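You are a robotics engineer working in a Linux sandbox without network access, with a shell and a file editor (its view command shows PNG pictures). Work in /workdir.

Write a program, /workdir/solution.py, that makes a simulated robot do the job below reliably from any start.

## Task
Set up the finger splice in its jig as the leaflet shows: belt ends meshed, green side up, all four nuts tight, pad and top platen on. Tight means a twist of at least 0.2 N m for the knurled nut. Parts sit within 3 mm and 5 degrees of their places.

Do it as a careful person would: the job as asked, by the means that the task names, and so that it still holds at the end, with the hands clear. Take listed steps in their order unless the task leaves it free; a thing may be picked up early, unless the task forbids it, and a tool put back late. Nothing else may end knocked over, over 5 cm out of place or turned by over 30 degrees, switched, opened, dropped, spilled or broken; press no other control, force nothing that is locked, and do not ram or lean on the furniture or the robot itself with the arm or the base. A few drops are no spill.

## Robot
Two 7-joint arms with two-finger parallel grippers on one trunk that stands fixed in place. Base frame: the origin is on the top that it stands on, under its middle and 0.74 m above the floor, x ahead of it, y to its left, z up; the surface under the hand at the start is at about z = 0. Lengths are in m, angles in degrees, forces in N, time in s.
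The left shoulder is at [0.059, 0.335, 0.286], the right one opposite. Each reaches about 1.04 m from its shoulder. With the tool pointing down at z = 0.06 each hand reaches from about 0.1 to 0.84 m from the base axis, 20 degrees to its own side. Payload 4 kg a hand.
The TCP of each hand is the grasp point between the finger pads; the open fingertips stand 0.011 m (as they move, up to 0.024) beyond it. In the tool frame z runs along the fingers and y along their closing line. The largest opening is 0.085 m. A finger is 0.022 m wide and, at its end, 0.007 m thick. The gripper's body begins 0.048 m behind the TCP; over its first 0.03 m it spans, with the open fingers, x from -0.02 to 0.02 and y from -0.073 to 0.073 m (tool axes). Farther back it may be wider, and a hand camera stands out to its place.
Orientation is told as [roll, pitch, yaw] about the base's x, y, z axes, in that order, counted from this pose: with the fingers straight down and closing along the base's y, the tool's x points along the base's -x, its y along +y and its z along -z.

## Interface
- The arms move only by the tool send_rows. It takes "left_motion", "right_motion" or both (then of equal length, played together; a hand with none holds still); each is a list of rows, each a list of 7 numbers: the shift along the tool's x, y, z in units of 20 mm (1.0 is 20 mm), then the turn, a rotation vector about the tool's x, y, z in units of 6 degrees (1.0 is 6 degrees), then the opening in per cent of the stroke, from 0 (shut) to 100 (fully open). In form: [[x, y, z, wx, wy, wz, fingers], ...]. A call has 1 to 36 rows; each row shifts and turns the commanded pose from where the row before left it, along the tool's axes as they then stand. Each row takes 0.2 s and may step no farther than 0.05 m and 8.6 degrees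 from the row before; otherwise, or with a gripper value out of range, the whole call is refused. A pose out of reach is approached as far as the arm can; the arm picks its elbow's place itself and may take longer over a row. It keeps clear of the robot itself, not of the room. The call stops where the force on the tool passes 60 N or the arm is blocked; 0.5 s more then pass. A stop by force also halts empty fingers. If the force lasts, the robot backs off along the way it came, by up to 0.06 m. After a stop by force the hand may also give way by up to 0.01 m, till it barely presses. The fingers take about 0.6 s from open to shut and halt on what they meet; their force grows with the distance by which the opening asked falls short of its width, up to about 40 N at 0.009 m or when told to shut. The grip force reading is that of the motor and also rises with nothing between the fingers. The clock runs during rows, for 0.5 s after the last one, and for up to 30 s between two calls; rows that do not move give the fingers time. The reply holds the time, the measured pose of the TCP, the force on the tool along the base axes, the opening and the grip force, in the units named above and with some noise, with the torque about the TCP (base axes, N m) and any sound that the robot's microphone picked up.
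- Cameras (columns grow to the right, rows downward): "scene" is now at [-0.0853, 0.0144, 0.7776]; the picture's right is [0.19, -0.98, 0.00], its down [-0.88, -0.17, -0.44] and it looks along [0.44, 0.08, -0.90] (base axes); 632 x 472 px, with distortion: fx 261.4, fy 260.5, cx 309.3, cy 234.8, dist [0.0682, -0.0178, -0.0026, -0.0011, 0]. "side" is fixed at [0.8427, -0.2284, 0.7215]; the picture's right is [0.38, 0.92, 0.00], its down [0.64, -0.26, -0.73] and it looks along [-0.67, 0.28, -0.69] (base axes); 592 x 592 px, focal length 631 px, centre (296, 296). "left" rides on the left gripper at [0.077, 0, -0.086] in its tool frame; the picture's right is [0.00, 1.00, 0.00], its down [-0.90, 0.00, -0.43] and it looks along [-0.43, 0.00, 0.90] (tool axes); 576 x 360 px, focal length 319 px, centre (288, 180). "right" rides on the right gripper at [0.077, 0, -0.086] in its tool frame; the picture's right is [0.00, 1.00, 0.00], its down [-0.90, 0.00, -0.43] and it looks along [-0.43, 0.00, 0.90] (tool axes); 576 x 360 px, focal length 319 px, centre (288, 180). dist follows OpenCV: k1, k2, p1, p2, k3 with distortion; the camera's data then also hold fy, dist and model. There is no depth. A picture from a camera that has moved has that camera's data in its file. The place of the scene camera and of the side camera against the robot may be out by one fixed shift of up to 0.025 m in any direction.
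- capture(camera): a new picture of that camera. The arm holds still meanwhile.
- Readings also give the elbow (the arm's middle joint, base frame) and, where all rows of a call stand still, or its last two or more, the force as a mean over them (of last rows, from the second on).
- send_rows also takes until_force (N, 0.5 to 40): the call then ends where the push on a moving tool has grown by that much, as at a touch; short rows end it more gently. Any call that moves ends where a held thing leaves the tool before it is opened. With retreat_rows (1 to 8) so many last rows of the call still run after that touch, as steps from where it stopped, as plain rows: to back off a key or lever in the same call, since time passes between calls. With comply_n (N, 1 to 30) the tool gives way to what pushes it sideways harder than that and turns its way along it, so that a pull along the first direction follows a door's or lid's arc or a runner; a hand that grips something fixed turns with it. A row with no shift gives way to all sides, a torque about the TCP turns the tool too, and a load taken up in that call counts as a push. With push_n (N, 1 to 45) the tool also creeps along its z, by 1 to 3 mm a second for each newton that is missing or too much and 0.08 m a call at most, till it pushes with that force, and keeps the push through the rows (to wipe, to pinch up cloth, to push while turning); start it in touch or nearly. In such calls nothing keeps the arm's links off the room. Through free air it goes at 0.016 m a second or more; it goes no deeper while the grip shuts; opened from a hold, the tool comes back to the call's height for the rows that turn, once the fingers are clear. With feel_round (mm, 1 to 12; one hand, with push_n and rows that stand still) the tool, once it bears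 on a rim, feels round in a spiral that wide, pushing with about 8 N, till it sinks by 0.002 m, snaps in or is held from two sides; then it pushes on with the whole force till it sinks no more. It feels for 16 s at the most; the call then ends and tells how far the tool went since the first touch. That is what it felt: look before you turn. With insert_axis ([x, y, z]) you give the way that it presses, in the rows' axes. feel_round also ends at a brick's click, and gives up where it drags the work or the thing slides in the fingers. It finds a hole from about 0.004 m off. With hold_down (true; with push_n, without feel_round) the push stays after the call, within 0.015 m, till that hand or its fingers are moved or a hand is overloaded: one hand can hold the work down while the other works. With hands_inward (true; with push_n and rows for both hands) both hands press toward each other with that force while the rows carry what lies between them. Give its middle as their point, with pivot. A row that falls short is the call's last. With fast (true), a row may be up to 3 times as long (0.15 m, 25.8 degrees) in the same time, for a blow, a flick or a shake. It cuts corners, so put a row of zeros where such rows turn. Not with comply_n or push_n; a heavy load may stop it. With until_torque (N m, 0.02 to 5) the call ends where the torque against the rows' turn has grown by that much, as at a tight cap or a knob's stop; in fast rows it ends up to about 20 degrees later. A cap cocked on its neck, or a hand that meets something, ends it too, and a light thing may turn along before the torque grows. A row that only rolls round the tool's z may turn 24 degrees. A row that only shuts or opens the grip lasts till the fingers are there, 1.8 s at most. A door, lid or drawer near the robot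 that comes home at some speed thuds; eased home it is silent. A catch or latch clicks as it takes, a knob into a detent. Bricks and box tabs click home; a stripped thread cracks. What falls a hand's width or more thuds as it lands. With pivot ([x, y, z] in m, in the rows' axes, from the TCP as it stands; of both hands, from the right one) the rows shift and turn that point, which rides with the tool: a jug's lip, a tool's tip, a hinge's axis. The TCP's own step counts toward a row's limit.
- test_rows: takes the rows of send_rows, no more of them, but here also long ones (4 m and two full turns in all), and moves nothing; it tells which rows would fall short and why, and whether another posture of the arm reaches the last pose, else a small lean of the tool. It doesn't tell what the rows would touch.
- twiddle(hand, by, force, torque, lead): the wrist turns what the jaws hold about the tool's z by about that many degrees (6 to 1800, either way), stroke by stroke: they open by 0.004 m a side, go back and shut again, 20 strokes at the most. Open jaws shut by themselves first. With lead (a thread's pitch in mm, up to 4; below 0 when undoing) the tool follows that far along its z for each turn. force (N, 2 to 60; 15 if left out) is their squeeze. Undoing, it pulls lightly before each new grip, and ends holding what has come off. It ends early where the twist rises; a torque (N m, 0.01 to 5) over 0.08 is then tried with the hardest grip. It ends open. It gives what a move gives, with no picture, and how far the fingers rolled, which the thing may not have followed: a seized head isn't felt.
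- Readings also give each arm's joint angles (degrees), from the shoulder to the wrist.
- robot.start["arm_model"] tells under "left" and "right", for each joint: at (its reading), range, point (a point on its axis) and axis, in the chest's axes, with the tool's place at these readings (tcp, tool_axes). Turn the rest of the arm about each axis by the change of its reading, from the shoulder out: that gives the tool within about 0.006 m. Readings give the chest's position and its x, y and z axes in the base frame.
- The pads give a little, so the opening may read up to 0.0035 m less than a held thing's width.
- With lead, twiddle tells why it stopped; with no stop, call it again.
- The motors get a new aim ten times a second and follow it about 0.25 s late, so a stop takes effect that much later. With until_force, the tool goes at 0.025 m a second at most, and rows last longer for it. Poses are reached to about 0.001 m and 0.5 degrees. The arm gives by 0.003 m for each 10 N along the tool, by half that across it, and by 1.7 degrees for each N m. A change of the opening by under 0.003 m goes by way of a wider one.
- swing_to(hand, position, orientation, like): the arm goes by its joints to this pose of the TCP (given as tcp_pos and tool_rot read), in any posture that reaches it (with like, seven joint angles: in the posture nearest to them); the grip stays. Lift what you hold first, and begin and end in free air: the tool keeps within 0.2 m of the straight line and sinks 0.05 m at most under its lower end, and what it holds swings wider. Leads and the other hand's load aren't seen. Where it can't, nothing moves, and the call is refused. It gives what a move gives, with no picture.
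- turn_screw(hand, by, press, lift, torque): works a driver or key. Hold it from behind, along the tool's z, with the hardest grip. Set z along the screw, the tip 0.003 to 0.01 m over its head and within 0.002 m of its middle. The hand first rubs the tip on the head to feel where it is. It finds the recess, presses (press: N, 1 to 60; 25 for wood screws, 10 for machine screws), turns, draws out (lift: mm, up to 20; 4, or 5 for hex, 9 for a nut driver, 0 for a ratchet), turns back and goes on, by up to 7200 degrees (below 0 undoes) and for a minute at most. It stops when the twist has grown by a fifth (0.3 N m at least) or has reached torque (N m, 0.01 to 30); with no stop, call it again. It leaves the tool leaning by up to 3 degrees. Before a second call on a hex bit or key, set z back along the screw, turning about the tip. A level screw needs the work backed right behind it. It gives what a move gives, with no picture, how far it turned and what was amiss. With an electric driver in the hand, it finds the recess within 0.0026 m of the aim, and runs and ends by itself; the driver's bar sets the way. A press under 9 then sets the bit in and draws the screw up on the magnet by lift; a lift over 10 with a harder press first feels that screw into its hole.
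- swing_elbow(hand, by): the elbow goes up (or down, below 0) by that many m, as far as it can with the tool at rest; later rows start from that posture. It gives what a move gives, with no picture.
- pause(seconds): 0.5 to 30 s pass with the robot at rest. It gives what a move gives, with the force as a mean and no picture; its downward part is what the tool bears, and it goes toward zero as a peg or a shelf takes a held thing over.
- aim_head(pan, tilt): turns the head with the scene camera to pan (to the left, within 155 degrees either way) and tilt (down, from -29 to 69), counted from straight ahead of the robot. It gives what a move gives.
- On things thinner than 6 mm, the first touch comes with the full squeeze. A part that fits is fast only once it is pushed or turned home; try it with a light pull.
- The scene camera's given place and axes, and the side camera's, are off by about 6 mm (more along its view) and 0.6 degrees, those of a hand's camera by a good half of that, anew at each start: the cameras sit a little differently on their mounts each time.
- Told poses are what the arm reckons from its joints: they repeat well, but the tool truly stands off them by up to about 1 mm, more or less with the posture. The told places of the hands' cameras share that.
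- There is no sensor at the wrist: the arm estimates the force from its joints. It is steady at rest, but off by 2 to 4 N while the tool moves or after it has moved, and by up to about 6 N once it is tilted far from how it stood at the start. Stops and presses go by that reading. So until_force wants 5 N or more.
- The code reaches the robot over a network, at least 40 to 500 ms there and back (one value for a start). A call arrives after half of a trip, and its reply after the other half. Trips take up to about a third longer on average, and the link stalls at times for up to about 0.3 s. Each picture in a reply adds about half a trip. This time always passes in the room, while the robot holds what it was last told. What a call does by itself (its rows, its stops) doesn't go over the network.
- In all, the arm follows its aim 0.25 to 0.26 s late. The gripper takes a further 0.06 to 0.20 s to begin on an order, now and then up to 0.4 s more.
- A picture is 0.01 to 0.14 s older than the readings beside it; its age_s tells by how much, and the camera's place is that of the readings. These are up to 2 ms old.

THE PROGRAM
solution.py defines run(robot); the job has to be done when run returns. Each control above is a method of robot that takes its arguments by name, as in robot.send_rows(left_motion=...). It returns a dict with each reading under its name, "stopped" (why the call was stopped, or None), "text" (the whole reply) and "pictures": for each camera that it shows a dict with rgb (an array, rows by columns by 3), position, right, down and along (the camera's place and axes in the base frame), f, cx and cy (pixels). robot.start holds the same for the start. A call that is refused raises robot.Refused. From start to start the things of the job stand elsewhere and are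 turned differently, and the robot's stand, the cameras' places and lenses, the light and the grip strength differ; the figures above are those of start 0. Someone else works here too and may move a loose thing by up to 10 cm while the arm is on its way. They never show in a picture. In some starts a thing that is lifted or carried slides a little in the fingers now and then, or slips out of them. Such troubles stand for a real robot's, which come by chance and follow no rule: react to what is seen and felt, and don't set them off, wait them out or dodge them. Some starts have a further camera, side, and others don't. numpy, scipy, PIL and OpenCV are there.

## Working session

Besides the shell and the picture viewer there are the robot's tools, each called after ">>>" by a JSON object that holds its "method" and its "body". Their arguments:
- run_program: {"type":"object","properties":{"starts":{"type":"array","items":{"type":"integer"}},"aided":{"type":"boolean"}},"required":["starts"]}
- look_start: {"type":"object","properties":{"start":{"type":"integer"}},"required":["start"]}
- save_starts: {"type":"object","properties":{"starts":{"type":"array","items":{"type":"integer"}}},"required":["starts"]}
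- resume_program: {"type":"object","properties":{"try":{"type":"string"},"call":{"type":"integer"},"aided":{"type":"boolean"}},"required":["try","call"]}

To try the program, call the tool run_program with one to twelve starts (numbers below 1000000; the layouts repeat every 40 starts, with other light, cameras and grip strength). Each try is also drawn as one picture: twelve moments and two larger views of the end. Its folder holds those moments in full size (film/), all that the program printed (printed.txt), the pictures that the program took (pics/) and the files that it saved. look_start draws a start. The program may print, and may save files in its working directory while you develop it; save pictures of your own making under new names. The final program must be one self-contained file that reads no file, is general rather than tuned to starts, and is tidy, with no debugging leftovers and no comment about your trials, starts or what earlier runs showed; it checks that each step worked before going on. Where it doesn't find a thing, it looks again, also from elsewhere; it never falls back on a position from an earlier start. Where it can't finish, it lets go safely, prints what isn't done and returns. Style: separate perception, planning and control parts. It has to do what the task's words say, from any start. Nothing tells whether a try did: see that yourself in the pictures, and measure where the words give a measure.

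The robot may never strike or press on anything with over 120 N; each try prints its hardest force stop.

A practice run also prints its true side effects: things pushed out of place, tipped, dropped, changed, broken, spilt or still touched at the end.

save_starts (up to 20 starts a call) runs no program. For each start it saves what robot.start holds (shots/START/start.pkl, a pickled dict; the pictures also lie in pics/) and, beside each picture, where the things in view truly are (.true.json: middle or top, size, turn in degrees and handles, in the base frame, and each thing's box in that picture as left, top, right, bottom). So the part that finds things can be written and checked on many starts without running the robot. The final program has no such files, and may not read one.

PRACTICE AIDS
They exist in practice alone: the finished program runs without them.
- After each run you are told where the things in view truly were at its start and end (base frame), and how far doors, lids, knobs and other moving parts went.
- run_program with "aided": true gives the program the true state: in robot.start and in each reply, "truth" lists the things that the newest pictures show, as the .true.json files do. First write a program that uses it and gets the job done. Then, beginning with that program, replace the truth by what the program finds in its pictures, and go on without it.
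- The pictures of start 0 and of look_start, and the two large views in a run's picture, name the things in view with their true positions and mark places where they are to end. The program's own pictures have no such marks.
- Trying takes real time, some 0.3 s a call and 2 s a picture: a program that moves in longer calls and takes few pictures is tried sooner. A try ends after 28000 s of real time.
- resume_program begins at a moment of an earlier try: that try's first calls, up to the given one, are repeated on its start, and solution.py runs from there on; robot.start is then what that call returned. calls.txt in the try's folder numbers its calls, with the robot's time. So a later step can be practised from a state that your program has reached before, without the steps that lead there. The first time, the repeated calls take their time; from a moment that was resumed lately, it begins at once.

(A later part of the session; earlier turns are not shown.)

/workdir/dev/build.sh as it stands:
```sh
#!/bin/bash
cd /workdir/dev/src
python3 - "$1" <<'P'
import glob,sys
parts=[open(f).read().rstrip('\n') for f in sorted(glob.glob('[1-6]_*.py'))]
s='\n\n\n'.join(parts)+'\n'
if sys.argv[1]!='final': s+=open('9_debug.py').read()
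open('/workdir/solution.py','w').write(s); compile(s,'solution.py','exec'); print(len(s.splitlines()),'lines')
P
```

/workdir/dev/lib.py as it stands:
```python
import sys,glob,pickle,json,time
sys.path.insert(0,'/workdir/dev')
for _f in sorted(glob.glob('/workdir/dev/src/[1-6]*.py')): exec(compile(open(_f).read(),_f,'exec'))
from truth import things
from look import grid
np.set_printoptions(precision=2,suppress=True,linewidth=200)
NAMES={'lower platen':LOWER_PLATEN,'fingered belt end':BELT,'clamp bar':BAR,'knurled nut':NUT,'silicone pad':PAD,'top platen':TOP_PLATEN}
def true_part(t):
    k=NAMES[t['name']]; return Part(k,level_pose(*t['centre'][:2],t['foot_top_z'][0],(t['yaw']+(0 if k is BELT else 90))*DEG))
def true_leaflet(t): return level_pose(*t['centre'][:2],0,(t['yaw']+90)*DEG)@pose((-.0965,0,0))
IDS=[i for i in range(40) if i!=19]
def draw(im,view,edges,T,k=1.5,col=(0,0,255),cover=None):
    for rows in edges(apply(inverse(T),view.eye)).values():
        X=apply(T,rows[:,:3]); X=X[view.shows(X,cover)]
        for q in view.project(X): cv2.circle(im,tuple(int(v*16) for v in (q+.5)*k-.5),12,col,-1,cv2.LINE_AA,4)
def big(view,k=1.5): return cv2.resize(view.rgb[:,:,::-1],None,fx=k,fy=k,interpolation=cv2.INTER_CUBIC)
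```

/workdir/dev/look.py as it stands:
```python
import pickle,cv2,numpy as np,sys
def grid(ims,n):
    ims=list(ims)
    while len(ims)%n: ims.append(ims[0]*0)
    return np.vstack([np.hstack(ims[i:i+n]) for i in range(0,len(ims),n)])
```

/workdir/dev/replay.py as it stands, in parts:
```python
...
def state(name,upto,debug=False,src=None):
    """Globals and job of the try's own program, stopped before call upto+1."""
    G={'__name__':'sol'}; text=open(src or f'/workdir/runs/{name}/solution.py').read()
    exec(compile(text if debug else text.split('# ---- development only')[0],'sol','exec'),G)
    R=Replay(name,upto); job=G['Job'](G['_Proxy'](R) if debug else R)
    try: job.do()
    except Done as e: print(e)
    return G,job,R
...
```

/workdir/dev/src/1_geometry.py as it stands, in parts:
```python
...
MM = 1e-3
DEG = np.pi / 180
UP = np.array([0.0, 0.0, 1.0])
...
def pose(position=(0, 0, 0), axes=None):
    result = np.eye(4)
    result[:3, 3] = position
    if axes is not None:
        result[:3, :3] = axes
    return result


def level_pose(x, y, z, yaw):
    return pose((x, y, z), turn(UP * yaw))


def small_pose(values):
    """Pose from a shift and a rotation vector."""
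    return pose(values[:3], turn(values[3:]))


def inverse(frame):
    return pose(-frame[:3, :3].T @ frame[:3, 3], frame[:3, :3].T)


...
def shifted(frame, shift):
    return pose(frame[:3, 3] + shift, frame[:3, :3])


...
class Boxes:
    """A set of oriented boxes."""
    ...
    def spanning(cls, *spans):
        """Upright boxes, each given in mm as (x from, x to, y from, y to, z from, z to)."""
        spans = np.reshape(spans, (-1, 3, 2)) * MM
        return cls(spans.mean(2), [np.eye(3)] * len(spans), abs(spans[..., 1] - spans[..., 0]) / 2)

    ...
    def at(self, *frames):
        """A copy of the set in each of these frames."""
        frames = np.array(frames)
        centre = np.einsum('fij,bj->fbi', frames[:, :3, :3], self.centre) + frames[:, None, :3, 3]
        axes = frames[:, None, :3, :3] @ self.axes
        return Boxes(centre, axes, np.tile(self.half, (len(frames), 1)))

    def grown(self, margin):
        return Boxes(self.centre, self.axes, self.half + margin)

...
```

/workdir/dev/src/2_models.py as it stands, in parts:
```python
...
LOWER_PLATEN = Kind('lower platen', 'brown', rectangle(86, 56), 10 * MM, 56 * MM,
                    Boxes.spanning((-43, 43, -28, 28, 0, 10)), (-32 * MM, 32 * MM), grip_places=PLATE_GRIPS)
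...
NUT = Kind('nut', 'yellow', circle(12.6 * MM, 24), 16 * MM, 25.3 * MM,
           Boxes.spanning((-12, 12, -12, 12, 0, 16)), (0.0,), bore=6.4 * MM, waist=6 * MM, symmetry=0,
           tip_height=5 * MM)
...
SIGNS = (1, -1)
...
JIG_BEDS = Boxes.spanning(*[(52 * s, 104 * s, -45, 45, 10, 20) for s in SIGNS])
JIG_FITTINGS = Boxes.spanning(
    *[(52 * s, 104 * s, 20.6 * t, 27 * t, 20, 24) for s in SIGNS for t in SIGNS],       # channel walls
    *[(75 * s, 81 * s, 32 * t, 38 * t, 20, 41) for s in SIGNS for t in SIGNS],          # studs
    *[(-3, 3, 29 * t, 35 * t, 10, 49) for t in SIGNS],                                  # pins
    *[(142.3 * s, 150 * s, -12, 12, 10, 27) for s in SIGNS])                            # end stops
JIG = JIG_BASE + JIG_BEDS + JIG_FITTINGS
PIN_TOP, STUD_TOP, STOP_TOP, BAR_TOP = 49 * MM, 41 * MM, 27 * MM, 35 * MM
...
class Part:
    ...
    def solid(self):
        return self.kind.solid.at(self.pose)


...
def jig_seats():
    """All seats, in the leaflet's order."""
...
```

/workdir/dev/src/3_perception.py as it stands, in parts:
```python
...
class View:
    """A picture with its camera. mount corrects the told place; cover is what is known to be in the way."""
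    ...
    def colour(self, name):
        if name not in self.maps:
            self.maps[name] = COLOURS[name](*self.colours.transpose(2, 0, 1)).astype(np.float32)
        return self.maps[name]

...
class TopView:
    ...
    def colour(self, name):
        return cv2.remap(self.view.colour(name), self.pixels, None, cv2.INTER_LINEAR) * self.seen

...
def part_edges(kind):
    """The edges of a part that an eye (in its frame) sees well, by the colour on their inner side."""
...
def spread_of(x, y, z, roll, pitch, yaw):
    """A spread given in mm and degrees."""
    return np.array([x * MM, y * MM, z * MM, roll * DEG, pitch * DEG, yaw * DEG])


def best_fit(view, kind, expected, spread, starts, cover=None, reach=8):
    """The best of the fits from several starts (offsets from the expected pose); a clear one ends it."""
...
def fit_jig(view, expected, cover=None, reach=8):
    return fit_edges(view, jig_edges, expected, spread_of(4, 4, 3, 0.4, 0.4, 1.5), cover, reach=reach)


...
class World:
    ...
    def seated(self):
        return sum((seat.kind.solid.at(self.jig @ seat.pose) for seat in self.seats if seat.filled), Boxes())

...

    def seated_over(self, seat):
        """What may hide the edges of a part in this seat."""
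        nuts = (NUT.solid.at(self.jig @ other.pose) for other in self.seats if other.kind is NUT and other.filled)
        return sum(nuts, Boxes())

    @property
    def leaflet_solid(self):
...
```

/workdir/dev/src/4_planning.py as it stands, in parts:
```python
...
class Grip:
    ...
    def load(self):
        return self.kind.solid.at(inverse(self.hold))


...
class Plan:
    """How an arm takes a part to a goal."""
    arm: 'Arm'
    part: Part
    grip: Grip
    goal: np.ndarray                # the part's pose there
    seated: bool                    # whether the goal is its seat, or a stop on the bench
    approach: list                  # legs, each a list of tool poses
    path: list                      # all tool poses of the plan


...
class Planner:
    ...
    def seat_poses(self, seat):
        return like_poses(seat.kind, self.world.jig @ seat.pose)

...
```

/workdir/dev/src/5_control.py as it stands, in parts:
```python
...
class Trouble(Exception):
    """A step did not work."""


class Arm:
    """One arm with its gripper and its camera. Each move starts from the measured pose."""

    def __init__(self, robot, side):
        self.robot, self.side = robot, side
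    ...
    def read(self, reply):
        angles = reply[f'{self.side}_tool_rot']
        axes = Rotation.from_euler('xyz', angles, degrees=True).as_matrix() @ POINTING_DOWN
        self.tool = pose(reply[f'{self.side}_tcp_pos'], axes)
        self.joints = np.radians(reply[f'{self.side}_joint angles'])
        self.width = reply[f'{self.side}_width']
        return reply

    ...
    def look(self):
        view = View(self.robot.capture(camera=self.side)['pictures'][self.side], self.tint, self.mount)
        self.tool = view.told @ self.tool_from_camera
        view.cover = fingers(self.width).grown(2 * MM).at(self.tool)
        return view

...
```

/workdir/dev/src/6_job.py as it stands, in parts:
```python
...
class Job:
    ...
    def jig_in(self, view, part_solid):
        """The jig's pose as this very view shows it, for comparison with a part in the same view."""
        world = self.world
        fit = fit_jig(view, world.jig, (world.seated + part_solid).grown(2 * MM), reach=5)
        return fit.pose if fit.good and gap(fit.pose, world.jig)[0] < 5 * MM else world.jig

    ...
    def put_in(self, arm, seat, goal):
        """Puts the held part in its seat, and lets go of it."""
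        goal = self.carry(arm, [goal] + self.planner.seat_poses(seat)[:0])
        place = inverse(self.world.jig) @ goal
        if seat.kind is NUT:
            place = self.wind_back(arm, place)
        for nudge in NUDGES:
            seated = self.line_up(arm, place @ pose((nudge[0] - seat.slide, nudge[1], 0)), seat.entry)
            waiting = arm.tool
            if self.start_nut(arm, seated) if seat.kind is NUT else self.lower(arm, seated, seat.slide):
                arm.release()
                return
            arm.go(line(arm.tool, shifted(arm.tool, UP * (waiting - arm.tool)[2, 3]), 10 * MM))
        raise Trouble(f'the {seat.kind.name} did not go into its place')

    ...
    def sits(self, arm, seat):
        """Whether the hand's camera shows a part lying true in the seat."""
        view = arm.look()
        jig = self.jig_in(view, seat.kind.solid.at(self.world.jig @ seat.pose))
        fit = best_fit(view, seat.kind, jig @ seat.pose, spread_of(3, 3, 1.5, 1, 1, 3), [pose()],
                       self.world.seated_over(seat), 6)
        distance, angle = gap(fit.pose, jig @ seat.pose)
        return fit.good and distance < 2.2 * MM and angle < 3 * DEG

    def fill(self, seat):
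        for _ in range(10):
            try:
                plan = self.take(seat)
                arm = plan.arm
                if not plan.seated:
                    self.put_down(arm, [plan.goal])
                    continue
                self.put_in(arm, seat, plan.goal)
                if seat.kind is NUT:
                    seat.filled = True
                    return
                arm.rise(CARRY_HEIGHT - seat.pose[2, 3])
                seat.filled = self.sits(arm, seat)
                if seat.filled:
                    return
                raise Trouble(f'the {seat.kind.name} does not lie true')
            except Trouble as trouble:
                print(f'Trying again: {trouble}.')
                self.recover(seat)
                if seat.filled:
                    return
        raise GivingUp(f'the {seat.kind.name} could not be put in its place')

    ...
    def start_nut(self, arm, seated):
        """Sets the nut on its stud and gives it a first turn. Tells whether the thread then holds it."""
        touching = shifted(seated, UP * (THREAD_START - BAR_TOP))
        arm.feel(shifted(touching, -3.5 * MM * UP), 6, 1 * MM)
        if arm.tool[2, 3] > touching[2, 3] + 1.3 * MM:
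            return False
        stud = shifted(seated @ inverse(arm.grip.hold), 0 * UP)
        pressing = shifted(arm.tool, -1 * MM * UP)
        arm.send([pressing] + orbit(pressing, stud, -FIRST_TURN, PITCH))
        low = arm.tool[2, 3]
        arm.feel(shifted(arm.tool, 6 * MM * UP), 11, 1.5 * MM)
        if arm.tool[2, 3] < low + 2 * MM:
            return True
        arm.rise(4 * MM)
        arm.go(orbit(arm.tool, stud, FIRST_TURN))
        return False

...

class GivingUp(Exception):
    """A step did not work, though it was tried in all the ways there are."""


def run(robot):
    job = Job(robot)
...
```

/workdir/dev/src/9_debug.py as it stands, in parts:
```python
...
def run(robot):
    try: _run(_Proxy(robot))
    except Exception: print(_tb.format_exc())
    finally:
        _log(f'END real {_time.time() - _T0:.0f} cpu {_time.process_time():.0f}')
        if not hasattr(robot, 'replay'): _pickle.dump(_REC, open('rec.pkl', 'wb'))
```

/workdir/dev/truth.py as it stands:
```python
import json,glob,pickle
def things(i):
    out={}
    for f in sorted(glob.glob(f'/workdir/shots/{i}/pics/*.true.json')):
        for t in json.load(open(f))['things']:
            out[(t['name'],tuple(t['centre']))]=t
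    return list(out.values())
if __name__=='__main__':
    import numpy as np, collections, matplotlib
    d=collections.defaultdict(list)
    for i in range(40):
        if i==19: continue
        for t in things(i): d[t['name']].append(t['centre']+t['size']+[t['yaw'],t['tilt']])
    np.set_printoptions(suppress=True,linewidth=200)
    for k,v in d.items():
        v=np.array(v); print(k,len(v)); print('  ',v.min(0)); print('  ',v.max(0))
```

```bash
cd /workdir/runs/010_start0; ls; ls pics | head -80; cut -c1-260 printed.txt | head -90
```

```text
calls.txt
film
film.png
pics
printed.txt
solution.py
000_left.json
000_left.png
000_right.json
000_right.png
000_scene.json
000_scene.png
000_side.json
000_side.png
011_scene.json
011_scene.png
015_left.json
015_left.png
018_left.json
018_left.png
022_left.json
022_left.png
026_left.json
026_left.png
034_right.json
034_right.png
037_right.json
037_right.png
041_right.json
041_right.png
045_right.json
045_right.png
049_right.json
049_right.png
054_right.json
054_right.png
063_right.json
063_right.png
066_right.json
066_right.png
071_right.json
071_right.png
076_right.json
076_right.png
085_right.json
085_right.png
088_right.json
088_right.png
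089_scene.json
089_scene.png
092_right.json
092_right.png
093_scene.json
093_scene.png
098_scene.json
098_scene.png
099_scene.json
099_scene.png
100_left.json
100_left.png
101_scene.json
101_scene.png
102_right.json
102_right.png
103_scene.json
103_scene.png
106_left.json
106_left.png
107_scene.json
107_scene.png
114_right.json
114_right.png
115_scene.json
115_scene.png
121_left.json
121_left.png
122_scene.json
122_scene.png
128_right.json
128_right.png
129_scene.json
129_scene.png
136_left.json
136_left.png
137_scene.json
137_scene.png
  3     3    > swing_elbow ['left hand out of reach, approached as far as the arm can: row 1']
  6    12    > swing_elbow ['right hand out of reach, approached as far as the arm can: row 1']
 12    29  fit_jig = [-0.1  0.7 -3.2 -0.3  0.1 -0.3] 0.94 265
 15    34  fit_jig = [ 3.8 -0.4  0.5 -0.4  0.3  0. ] 0.95 261
 18    38  fit_jig = [-0.1  0.2 -0.1 -0.2 -0.1 -0. ] 0.94 210
 21    42  fit_jig = [ 0.  -0.   0.5 -0.1 -0.1  0.1] 1.0 215
 21    42  measure_camera = left [ 0.7  3.6 -1.3] [-0.13, -0.05, -0.05] [269.6 -21.5   0.    0.    0.   89.8]
 22    44    > swing_elbow ['left hand out of reach, approached as far as the arm can: row 1']
 27    56  fit_jig = [ 3.4  0.4  2.4 -0.4  0.  -0.3] 0.95 283
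 30    61  fit_jig = [ 2.6 -3.1  0.3 -0.1  0.2  0. ] 1.0 216
 33    65  fit_jig = [-0.2  0.2 -0.4 -0.3  0.1  0. ] 0.96 232
 36    68  fit_jig = [-0.1  0.6 -0.4 -0.3 -0.  -0.1] 0.94 212
 36    68  measure_camera = right [-1.6 -3.2  1.1] [-0.1, -0.16, -0.06] [270.1 -19.8   0.    0.    0.   90.7]
 36    68  note = 0.6 [('lower', 131, 30, 0, 12), ('belt ', 296, 272, 14, 14), ('belt ', 222, 272, 14, 13), ('clamp', 123, -115, 0, 12), ('clamp', 435, 307, 0, 15), ('nut', 354, -254, 0, 14), ('nut', 416, -67, 0, 14), ('nut', 394, 182, 0, 14), ('nut', 342, 399
 36    68  get_bearings = shift [ 4.6 -1.8  0. ] leaflet [465.4 -87.5   0.    0.    0.   -3. ]
 36    68  fill ===== lower platen real 66
 37    68   plan_now = right seat [131.5  30.3   0.    0.    0.   52. ] lean 0 play 0.007 at [12.  0. 22.] legs 1 [ 58.  26.   3. 117.  -2.  36. -97.]
 39    76   note = 0.17 [('clamp', 123, -115, 0, 12), ('lower', 129, 28, 0), ('nut', 97, -91, 0, 6)]
 40    76   plan_now = right seat [129.5  28.7   0.    0.   -0.   54.1] lean 0 play 0.007 at [12.  0. 22.] legs 1 [ 61.  30. -22. 116.  18.  37. -44.]
 42    82   feel = False [0.4 0.3 0.3]
 43    82   best_fit = [-0.1  0.2  0.  -0.   0.  -0. ] 1.0 132
 48    88   shut = True 0.0559
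 49    89   feel = False [-0.1 -0.1 -0.5]
 51    90   fit_held = [-0.3 -0.2 -0.   0.1  0.3 -0. ] 1.0 110
 53    92   fit_held = [ 0.  -0.  -0.   0.   0.1  0. ] 1.0 110
 53    92   fit_jig = [-0.  -0.3 -0.3 -0.2  0.   0. ] 1.0 182
 54    94   feel = False [ 0.5 -0.4  0.4]
 58    97   fit_held = [-0.  -0.  -0.1  0.   0.1  0. ] 1.0 111
 58    97   fit_jig = [-0.1 -0.2  0.  -0.2  0.  -0. ] 1.0 128
 62   100   fit_held = [-0. -0. -0. -0.  0.  0.] 1.0 111
 62   100   fit_jig = [-0.1 -0.3 -0.1 -0.2  0.  -0. ] 0.99 127
 66   109   feel = False [ 0.1 -0.4  2.5]
 66   109   lower = True [ 0.1 -0.4 -0. ]
 69   112   fit_jig = [-0.1 -0.2 -0.3 -0.2  0.  -0. ] 1.0 181
 69   112   best_fit = [ 2.6 -0.3 -1.2 -0.2  1.6  0.3] 0.74 98
 69   112   sits = False
Trying again: the lower platen does not lie true.
 71   115   feel = False [-0.1 -0.3 -0.6]
 72   115   note = 0.2 [('clamp', 123, -115, 0, 12), ('nut', 354, -254, 0, 14), ('nut', 416, -67, 0, 14), ('nut', 394, 182, 0, 14), ('top p', 390, -168, 0, 14), ('nut', 97, -91, 0, 6), ('lower', 239, -19, 0, 6)]
 73   115   plan_now = none
 76   119   note = 0.3 [('belt ', 296, 272, 14, 14), ('belt ', 222, 272, 14, 13), ('clamp', 435, 307, 0, 15), ('nut', 394, 182, 0, 14), ('nut', 342, 399, 0, 15), ('pad', 340, -335, 12, 14), ('nut', 97, -91, 0, 6), ('lower', 249, -21, 0, 4), ('clamp', 122, -118
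 77   119   plan_now = none
 78   123     > swing_elbow ['right hand out of reach, approached as far as the arm can: row 1']
 81   129   note = 0.7 [('nut', 97, -91, 0, 6), ('lower', 249, -21, 0, 4), ('clamp', 122, -118, 0, 5), ('nut', 355, -251, 0, 6), ('nut', 412, -65, 0, 4), ('top p', 387, -167, 0, 5), ('lower', 295, -22, 0, 13), ('belt ', 296, 272, 14, 14), ('belt ', 222, 275, 1
 82   129   plan_now = none
 83   129   note = 0.42 [('nut', 97, -91, 0, 6), ('lower', 249, -21, 0, 4), ('clamp', 122, -118, 0, 5), ('nut', 355, -251, 0, 6), ('nut', 412, -65, 0, 4), ('top p', 387, -167, 0, 5), ('lower', 295, -22, 0, 13), ('belt ', 296, 272, 14, 14), ('clamp', 435, 307, 
 84   129   plan_now = none
 85   129   note = 0.42 [('nut', 97, -91, 0, 6), ('lower', 249, -21, 0, 4), ('clamp', 122, -118, 0, 5), ('nut', 355, -251, 0, 6), ('nut', 412, -65, 0, 4), ('top p', 387, -167, 0, 5), ('lower', 295, -22, 0, 13), ('belt ', 296, 272, 14, 14), ('clamp', 435, 307, 
 86   129   plan_now = none
 89   148   note = 0.42 [('nut', 97, -91, 0, 6), ('lower', 249, -21, 0, 4), ('clamp', 122, -118, 0, 5), ('nut', 355, -251, 0, 6), ('nut', 412, -65, 0, 4), ('top p', 387, -167, 0, 5), ('lower', 295, -22, 0, 13), ('pad', 340, -335, 12, 14), ('nut', 469, 692, 0, 
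 90   148   plan_now = none
 91   154     > swing_elbow ['left hand out of reach, approached as far as the arm can: row 1']
 96   162   note = 0.42 [('nut', 97, -91, 0, 6), ('lower', 249, -21, 0, 4), ('clamp', 122, -118, 0, 5), ('nut', 412, -65, 0, 4), ('top p', 387, -167, 0, 5), ('lower', 295, -22, 0, 13), ('nut', 469, 692, 0, 6), ('belt ', 291, 268, 14, 6), ('belt ', 216, 268, 14
 97   162   plan_now = none
102   174   note = 0.42 [('lower', 249, -21, 0, 4), ('nut', 412, -65, 0, 4), ('top p', 387, -167, 0, 5), ('nut', 469, 692, 0, 6), ('belt ', 291, 268, 14, 6), ('clamp', 426, 302, 0, 5), ('nut', 333, 394, 0, 6), ('nut', 351, -251, 0, 6), ('pad', 340, -330, 12, 6
103   174   plan_now = none
108   190   note = 0.42 [('lower', 249, -21, 0, 4), ('nut', 469, 692, 0, 6), ('belt ', 291, 268, 14, 6), ('clamp', 426, 302, 0, 5), ('nut', 333, 394, 0, 6), ('nut', 351, -251, 0, 6), ('pad', 340, -330, 12, 6), ('belt ', 219, 269, 14, 7), ('nut', 388, 178, 0, 6
109   190   plan_now = none
110   194     > swing_elbow ['right hand out of reach, approached as far as the arm can: row 1']
115   203   note = 0.42 [('lower', 249, -21, 0, 4), ('nut', 469, 692, 0, 6), ('belt ', 291, 268, 14, 6), ('clamp', 426, 302, 0, 5), ('nut', 333, 394, 0, 6), ('nut', 351, -251, 0, 6), ('pad', 340, -330, 12, 6), ('belt ', 219, 269, 14, 7), ('clamp', 124, -120, 0
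116   203   plan_now = none
117   210     > swing_elbow ['left hand out of reach, approached as far as the arm can: row 1']
122   223   note = 0.42 [('lower', 249, -21, 0, 4), ('nut', 469, 692, 0, 6), ('belt ', 291, 268, 14, 6), ('clamp', 426, 302, 0, 5), ('nut', 333, 394, 0, 6), ('nut', 351, -251, 0, 6), ('pad', 340, -330, 12, 6), ('belt ', 219, 269, 14, 7), ('clamp', 124, -120, 0
123   223   plan_now = none
124   227     > swing_elbow ['right hand out of reach, approached as far as the arm can: row 1']
129   240   note = 0.42 [('lower', 249, -21, 0, 4), ('belt ', 291, 268, 14, 6), ('clamp', 426, 302, 0, 5), ('nut', 333, 394, 0, 6), ('nut', 351, -251, 0, 6), ('pad', 340, -330, 12, 6), ('belt ', 219, 269, 14, 7), ('clamp', 124, -120, 0, 7), ('lower', 282, -26,
130   240   plan_now = none
131   244     > swing_elbow ['left hand out of reach, approached as far as the arm can: row 1']
136   254   note = 0.42 [('lower', 249, -21, 0, 4), ('belt ', 291, 268, 14, 6), ('clamp', 426, 302, 0, 5), ('nut', 333, 394, 0, 6), ('nut', 351, -251, 0, 6), ('pad', 340, -330, 12, 6), ('belt ', 219, 269, 14, 7), ('clamp', 124, -120, 0, 7), ('lower', 282, -26,
137   254   plan_now = none
142   267   note = 0.42 [('lower', 249, -21, 0, 4), ('belt ', 291, 268, 14, 6), ('clamp', 426, 302, 0, 5), ('nut', 333, 394, 0, 6), ('nut', 351, -251, 0, 6), ('pad', 340, -330, 12, 6), ('belt ', 219, 269, 14, 7), ('clamp', 124, -120, 0, 7), ('lower', 282, -26,
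143   267   plan_now = none
144   270     > swing_elbow ['left hand out of reach, approached as far as the arm can: row 1']
149   274   note = 0.42 [('lower', 249, -21, 0, 4), ('belt ', 291, 268, 14, 6), ('clamp', 426, 302, 0, 5), ('nut', 333, 394, 0, 6), ('nut', 351, -251, 0, 6), ('pad', 340, -330, 12, 6), ('belt ', 219, 269, 14, 7), ('clamp', 124, -120, 0, 7), ('lower', 282, -26,
150   274   plan_now = none
152   279    > swing_elbow ['right hand out of reach, approached as far as the arm can: row 1']
Stopped, as no lower platen was found in reach. Not done: lower platen not in place, belt end not in place, belt end not in place, clamp bar not in place, clamp bar not in place, nut not in place, nut not in place, nut not in place, nut not in place, pad not i
154   281  END real 316 cpu 64
```

```bash
cd /workdir/dev; cat > t_sits.py <<'E'
from lib import *
import replay
G,job,R=replay.state('010_start0',68)
arm=job.arms[1]; R.upto=10**9; R.n=68
view=arm.look()
seat=job.world.seats[0]; T=job.world.jig@seat.pose
jig=job.jig_in(view,G['LOWER_PLATEN'].solid.at(T)); T=jig@seat.pose
im=big(view,2); draw(im,view,part_edges(LOWER_PLATEN),T,2,(0,0,255))
m=cv2.resize((view.colour('brown')*255).astype(np.uint8),None,fx=2,fy=2)
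cv2.imwrite('/tmp/a.png',np.vstack([im,cv2.cvtColor(m,cv2.COLOR_GRAY2BGR)])[:, 250:900])
E
python3 t_sits.py
```

```text
Traceback (most recent call last):
  File "/workdir/dev/t_sits.py", line 3, in <module>
    G,job,R=replay.state('010_start0',68)
            ~~~~~~~~~~~~^^^^^^^^^^^^^^^^^
  File "/workdir/dev/replay.py", line 30, in state
    exec(compile(text if debug else text.split('# ---- development only')[0],'sol','exec'),G)
    ~~~~^^^^^^^^^^^^^^^^^^^^^^^^^^^^^^^^^^^^^^^^^^^^^^^^^^^^^^^^^^^^^^^^^^^^^^^^^^^^^^^^^^^^^
  File "sol", line 952, in <module>
AttributeError: 'NoneType' object has no attribute '__dict__'. Did you mean: '__dir__'?
```

View /tmp/a.png

```text
The path /tmp/a.png does not exist. Please provide a valid path.
```

```bash
cd /workdir/dev; sed -i "s/G={'__name__':'sol'}/G={'__name__':'__main__'}/" replay.py; sed -i "s/    arm: 'Arm'/    arm: object/" src/4_planning.py; python3 t_sits.py
```

```text
Traceback (most recent call last):
  File "/workdir/dev/t_sits.py", line 3, in <module>
    G,job,R=replay.state('010_start0',68)
            ~~~~~~~~~~~~^^^^^^^^^^^^^^^^^
  File "/workdir/dev/replay.py", line 31, in state
    R=Replay(name,upto); job=G['Job'](G['_Proxy'](R) if debug else R)
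  File "/workdir/dev/replay.py", line 18, in __init__
    def __init__(s,name,upto=10**9): s.rec=load(name); s.start=with_rgb(s.rec[0][2]); s.n=0; s.upto=upto
                                           ~~~~^^^^^^
  File "/workdir/dev/replay.py", line 5, in load
    d=f'/workdir/runs/{name}'; rec=pickle.load(open(d+'/rec.pkl','rb'))
                                               ~~~~^^^^^^^^^^^^^^^^^^^
FileNotFoundError: [Errno 2] No such file or directory: '/workdir/runs/010_start0/rec.pkl'
```

View /tmp/a.png

```text
The path /tmp/a.png does not exist. Please provide a valid path.
```

```bash
cd /workdir; find / -name rec.pkl 2>/dev/null | head; ls; ls runs/; ls runs/009*; tail -5 runs/010_start0/printed.txt | cut -c1-300; head -20 runs/010_start0/calls.txt | cut -c1-200; cat runs/010_start0/pics/071_right.json
```

```text
dev
pics
runs
shots
solution.py
start0
002_start1
004_start0
005_start0
006_start0
007_start0
008_start0
009_start0
010_start0
calls.txt
film
film.png
pics
printed.txt
solution.py
149   274   note = 0.42 [('lower', 249, -21, 0, 4), ('belt ', 291, 268, 14, 6), ('clamp', 426, 302, 0, 5), ('nut', 333, 394, 0, 6), ('nut', 351, -251, 0, 6), ('pad', 340, -330, 12, 6), ('belt ', 219, 269, 14, 7), ('clamp', 124, -120, 0, 7), ('lower', 282, -26, 0, 6), ('belt ', 655, 463, 14, 7), ('nu
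150   274   plan_now = none
152   279    > swing_elbow ['right hand out of reach, approached as far as the arm can: row 1']
Stopped, as no lower platen was found in reach. Not done: lower platen not in place, belt end not in place, belt end not in place, clamp bar not in place, clamp bar not in place, nut not in place, nut not in place, nut not in place, nut not in place, pad not in place, top platen not in place.
154   281  END real 316 cpu 64
1 1.3 s send_rows
2 2.0 s send_rows
3 3.0 s swing_elbow
4 3.1 s test_rows
5 10.4 s send_rows
6 12.2 s swing_elbow
7 12.3 s test_rows
8 19.5 s send_rows
9 19.6 s capture
10 22.6 s test_rows
11 28.8 s send_rows
12 28.8 s capture
13 30.1 s test_rows
14 33.5 s send_rows
15 33.6 s capture
16 33.8 s test_rows
17 38.0 s send_rows
18 38.0 s capture
19 38.4 s test_rows
20 41.7 s send_rows
{"position": [0.3569, -0.0181, 0.1606], "right": [0.0136, -0.9999, -0.0005], "down": [-0.9088, -0.0126, 0.4169], "along": [-0.4169, -0.0052, -0.9089], "f": 319.3, "cx": 288.0, "cy": 180.0, "age_s": 0.036}# facts (mm)
```

```bash
cd /workdir/dev; sed -i "s/if not hasattr(robot, 'replay'): _pickle.dump(_REC, open('rec.pkl', 'wb'))/if type(robot).__name__ != 'Replay':\n            with open('rec.pkl', 'wb') as f: _pickle.dump(_REC, f)/" src/9_debug.py; tail -5 src/9_debug.py
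cat >> lib.py <<'E'
def pic(run,name):
    p=json.load(open(f'/workdir/runs/{run}/pics/{name}.json')); p['rgb']=cv2.imread(f'/workdir/runs/{run}/pics/{name}.png')[:,:,::-1].copy(); return p
E
cat > t_sits.py <<'E'
from lib import *
tint=View(pic('010_start0','034_right')).tint
view=View(pic('010_start0','071_right'),tint,small_pose(spread_of(-1.6,-3.2,1.1,-.1,-.16,-.06)))
jig=level_pose(.2701,-.0198,0,90.7*DEG); seat=jig_seats()[0]
jig=fit_jig(view,jig,LOWER_PLATEN.solid.at(jig@seat.pose).grown(.002),5).pose; T=jig@seat.pose
im=big(view,2); draw(im,view,part_edges(LOWER_PLATEN),T,2,(0,0,255))
m=cv2.resize((view.colour('brown')*255).astype(np.uint8),None,fx=2,fy=2)
cv2.imwrite('/tmp/a.png',np.vstack([im,cv2.cvtColor(m,cv2.COLOR_GRAY2BGR)])[:, 150:1000])
E
python3 t_sits.py
```

```text
    except Exception: print(_tb.format_exc())
    finally:
        _log(f'END real {_time.time() - _T0:.0f} cpu {_time.process_time():.0f}')
        if type(robot).__name__ != 'Replay':
            with open('rec.pkl', 'wb') as f: _pickle.dump(_REC, f)
```

View /tmp/a.png

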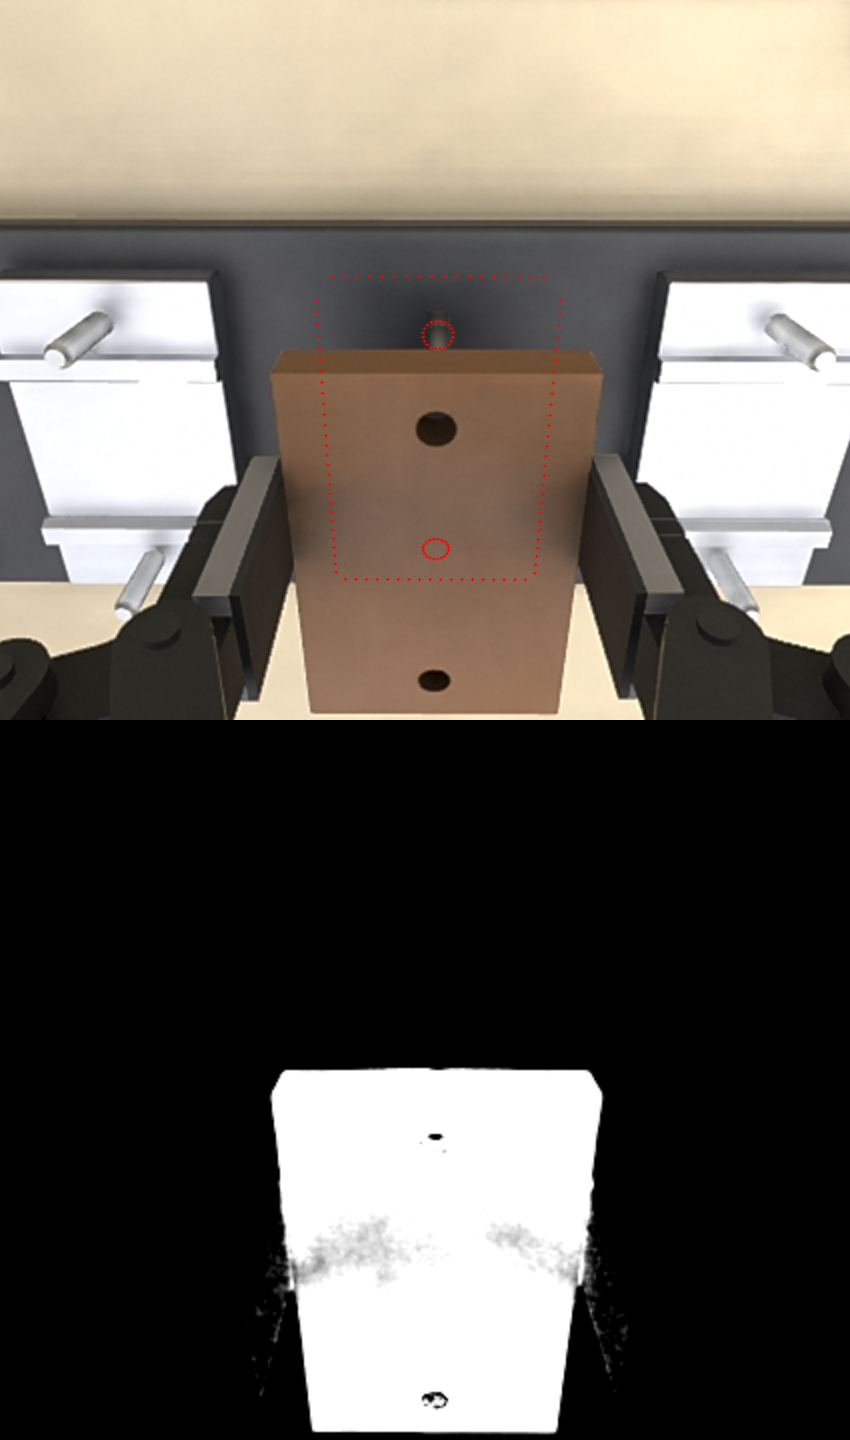

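```bash
cd /workdir/dev; sed -i "s/071_right/085_right/" t_sits.py; python3 t_sits.py
```

```text
(no output)
```

View /tmp/a.png

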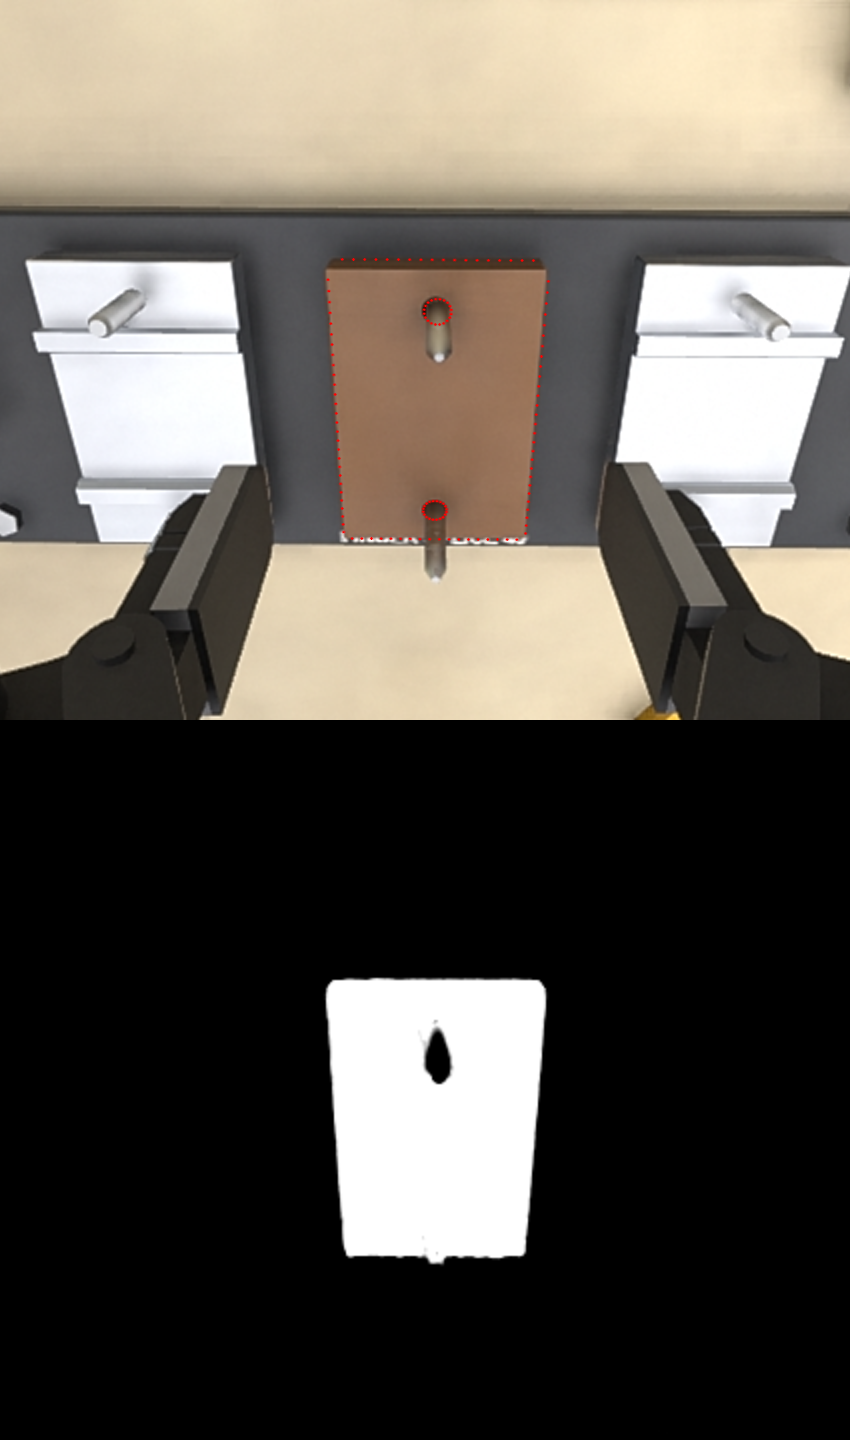

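```bash
cd /workdir/dev; python3 - <<'E'
import re
def sub(f,a,b,n=1):
    s=open(f).read(); assert s.count(a)>=1,(f,a); open(f,'w').write(s.replace(a,b) if n==0 else s.replace(a,b,n))
sub('src/2_models.py','''JIG_FITTINGS = Boxes.spanning(
    *[(52 * s, 104 * s, 20.6 * t, 27 * t, 20, 24) for s in SIGNS for t in SIGNS],       # channel walls
    *[(75 * s, 81 * s, 32 * t, 38 * t, 20, 41) for s in SIGNS for t in SIGNS],          # studs
    *[(-3, 3, 29 * t, 35 * t, 10, 49) for t in SIGNS],                                  # pins
    *[(142.3 * s, 150 * s, -12, 12, 10, 27) for s in SIGNS])                            # end stops
''','''JIG_POSTS = Boxes.spanning(
    *[(75 * s, 81 * s, 32 * t, 38 * t, 20, 41) for s in SIGNS for t in SIGNS],          # studs
    *[(-3, 3, 29 * t, 35 * t, 10, 49) for t in SIGNS])                                  # pins
JIG_FITTINGS = JIG_POSTS + Boxes.spanning(
    *[(52 * s, 104 * s, 20.6 * t, 27 * t, 20, 24) for s in SIGNS for t in SIGNS],       # channel walls
    *[(142.3 * s, 150 * s, -12, 12, 10, 27) for s in SIGNS])                            # end stops
''')
sub('src/3_perception.py','''    def seated_over(self, seat):
        """What may hide the edges of a part in this seat."""
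        nuts = (NUT.solid.at(self.jig @ other.pose) for other in self.seats if other.kind is NUT and other.filled)
        return sum(nuts, Boxes())

''','')
sub('src/6_job.py','''        fit = best_fit(view, seat.kind, jig @ seat.pose, spread_of(3, 3, 1.5, 1, 1, 3), [pose()],
                       self.world.seated_over(seat), 6)''','''        cover = JIG_POSTS.at(jig).grown(1.5 * MM) + self.world.seated.grown(-0.5 * MM)
        fit = best_fit(view, seat.kind, jig @ seat.pose, spread_of(2, 2, 0.2, 0.2, 0.2, 2), [pose()], cover, 4)''')
sub('src/6_job.py','[goal] + self.planner.seat_poses(seat)[:0]','[goal]')
sub('src/6_job.py','shifted(seated @ inverse(arm.grip.hold), 0 * UP)','seated @ inverse(arm.grip.hold)')
sub('src/6_job.py','''class GivingUp(Exception):
    """A step did not work, though it was tried in all the ways there are."""


''','')
sub('src/5_control.py','''    """A step did not work."""

''','''    """A step did not work."""


class GivingUp(Exception):
    """A step did not work, though it was tried in all the ways there are."""

''')
sub('src/6_job.py','''                raise Trouble(f'the {seat.kind.name} does not lie true')
''','''                print('DEV: does not lie true'); seat.filled = True
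                return
''')
E
cat >> t_sits.py <<'E'
f=best_fit(view,LOWER_PLATEN,T,spread_of(2,2,.2,.2,.2,2),[pose()],JIG_POSTS.at(jig).grown(.0015),4); print((inverse(T)@f.pose)[:3,3]*1000,f.share,f.count)
E
python3 t_sits.py; ./build.sh
```

```text
[-0.4  -0.29 -0.12] 0.9659090909090909 85
1802 lines
```

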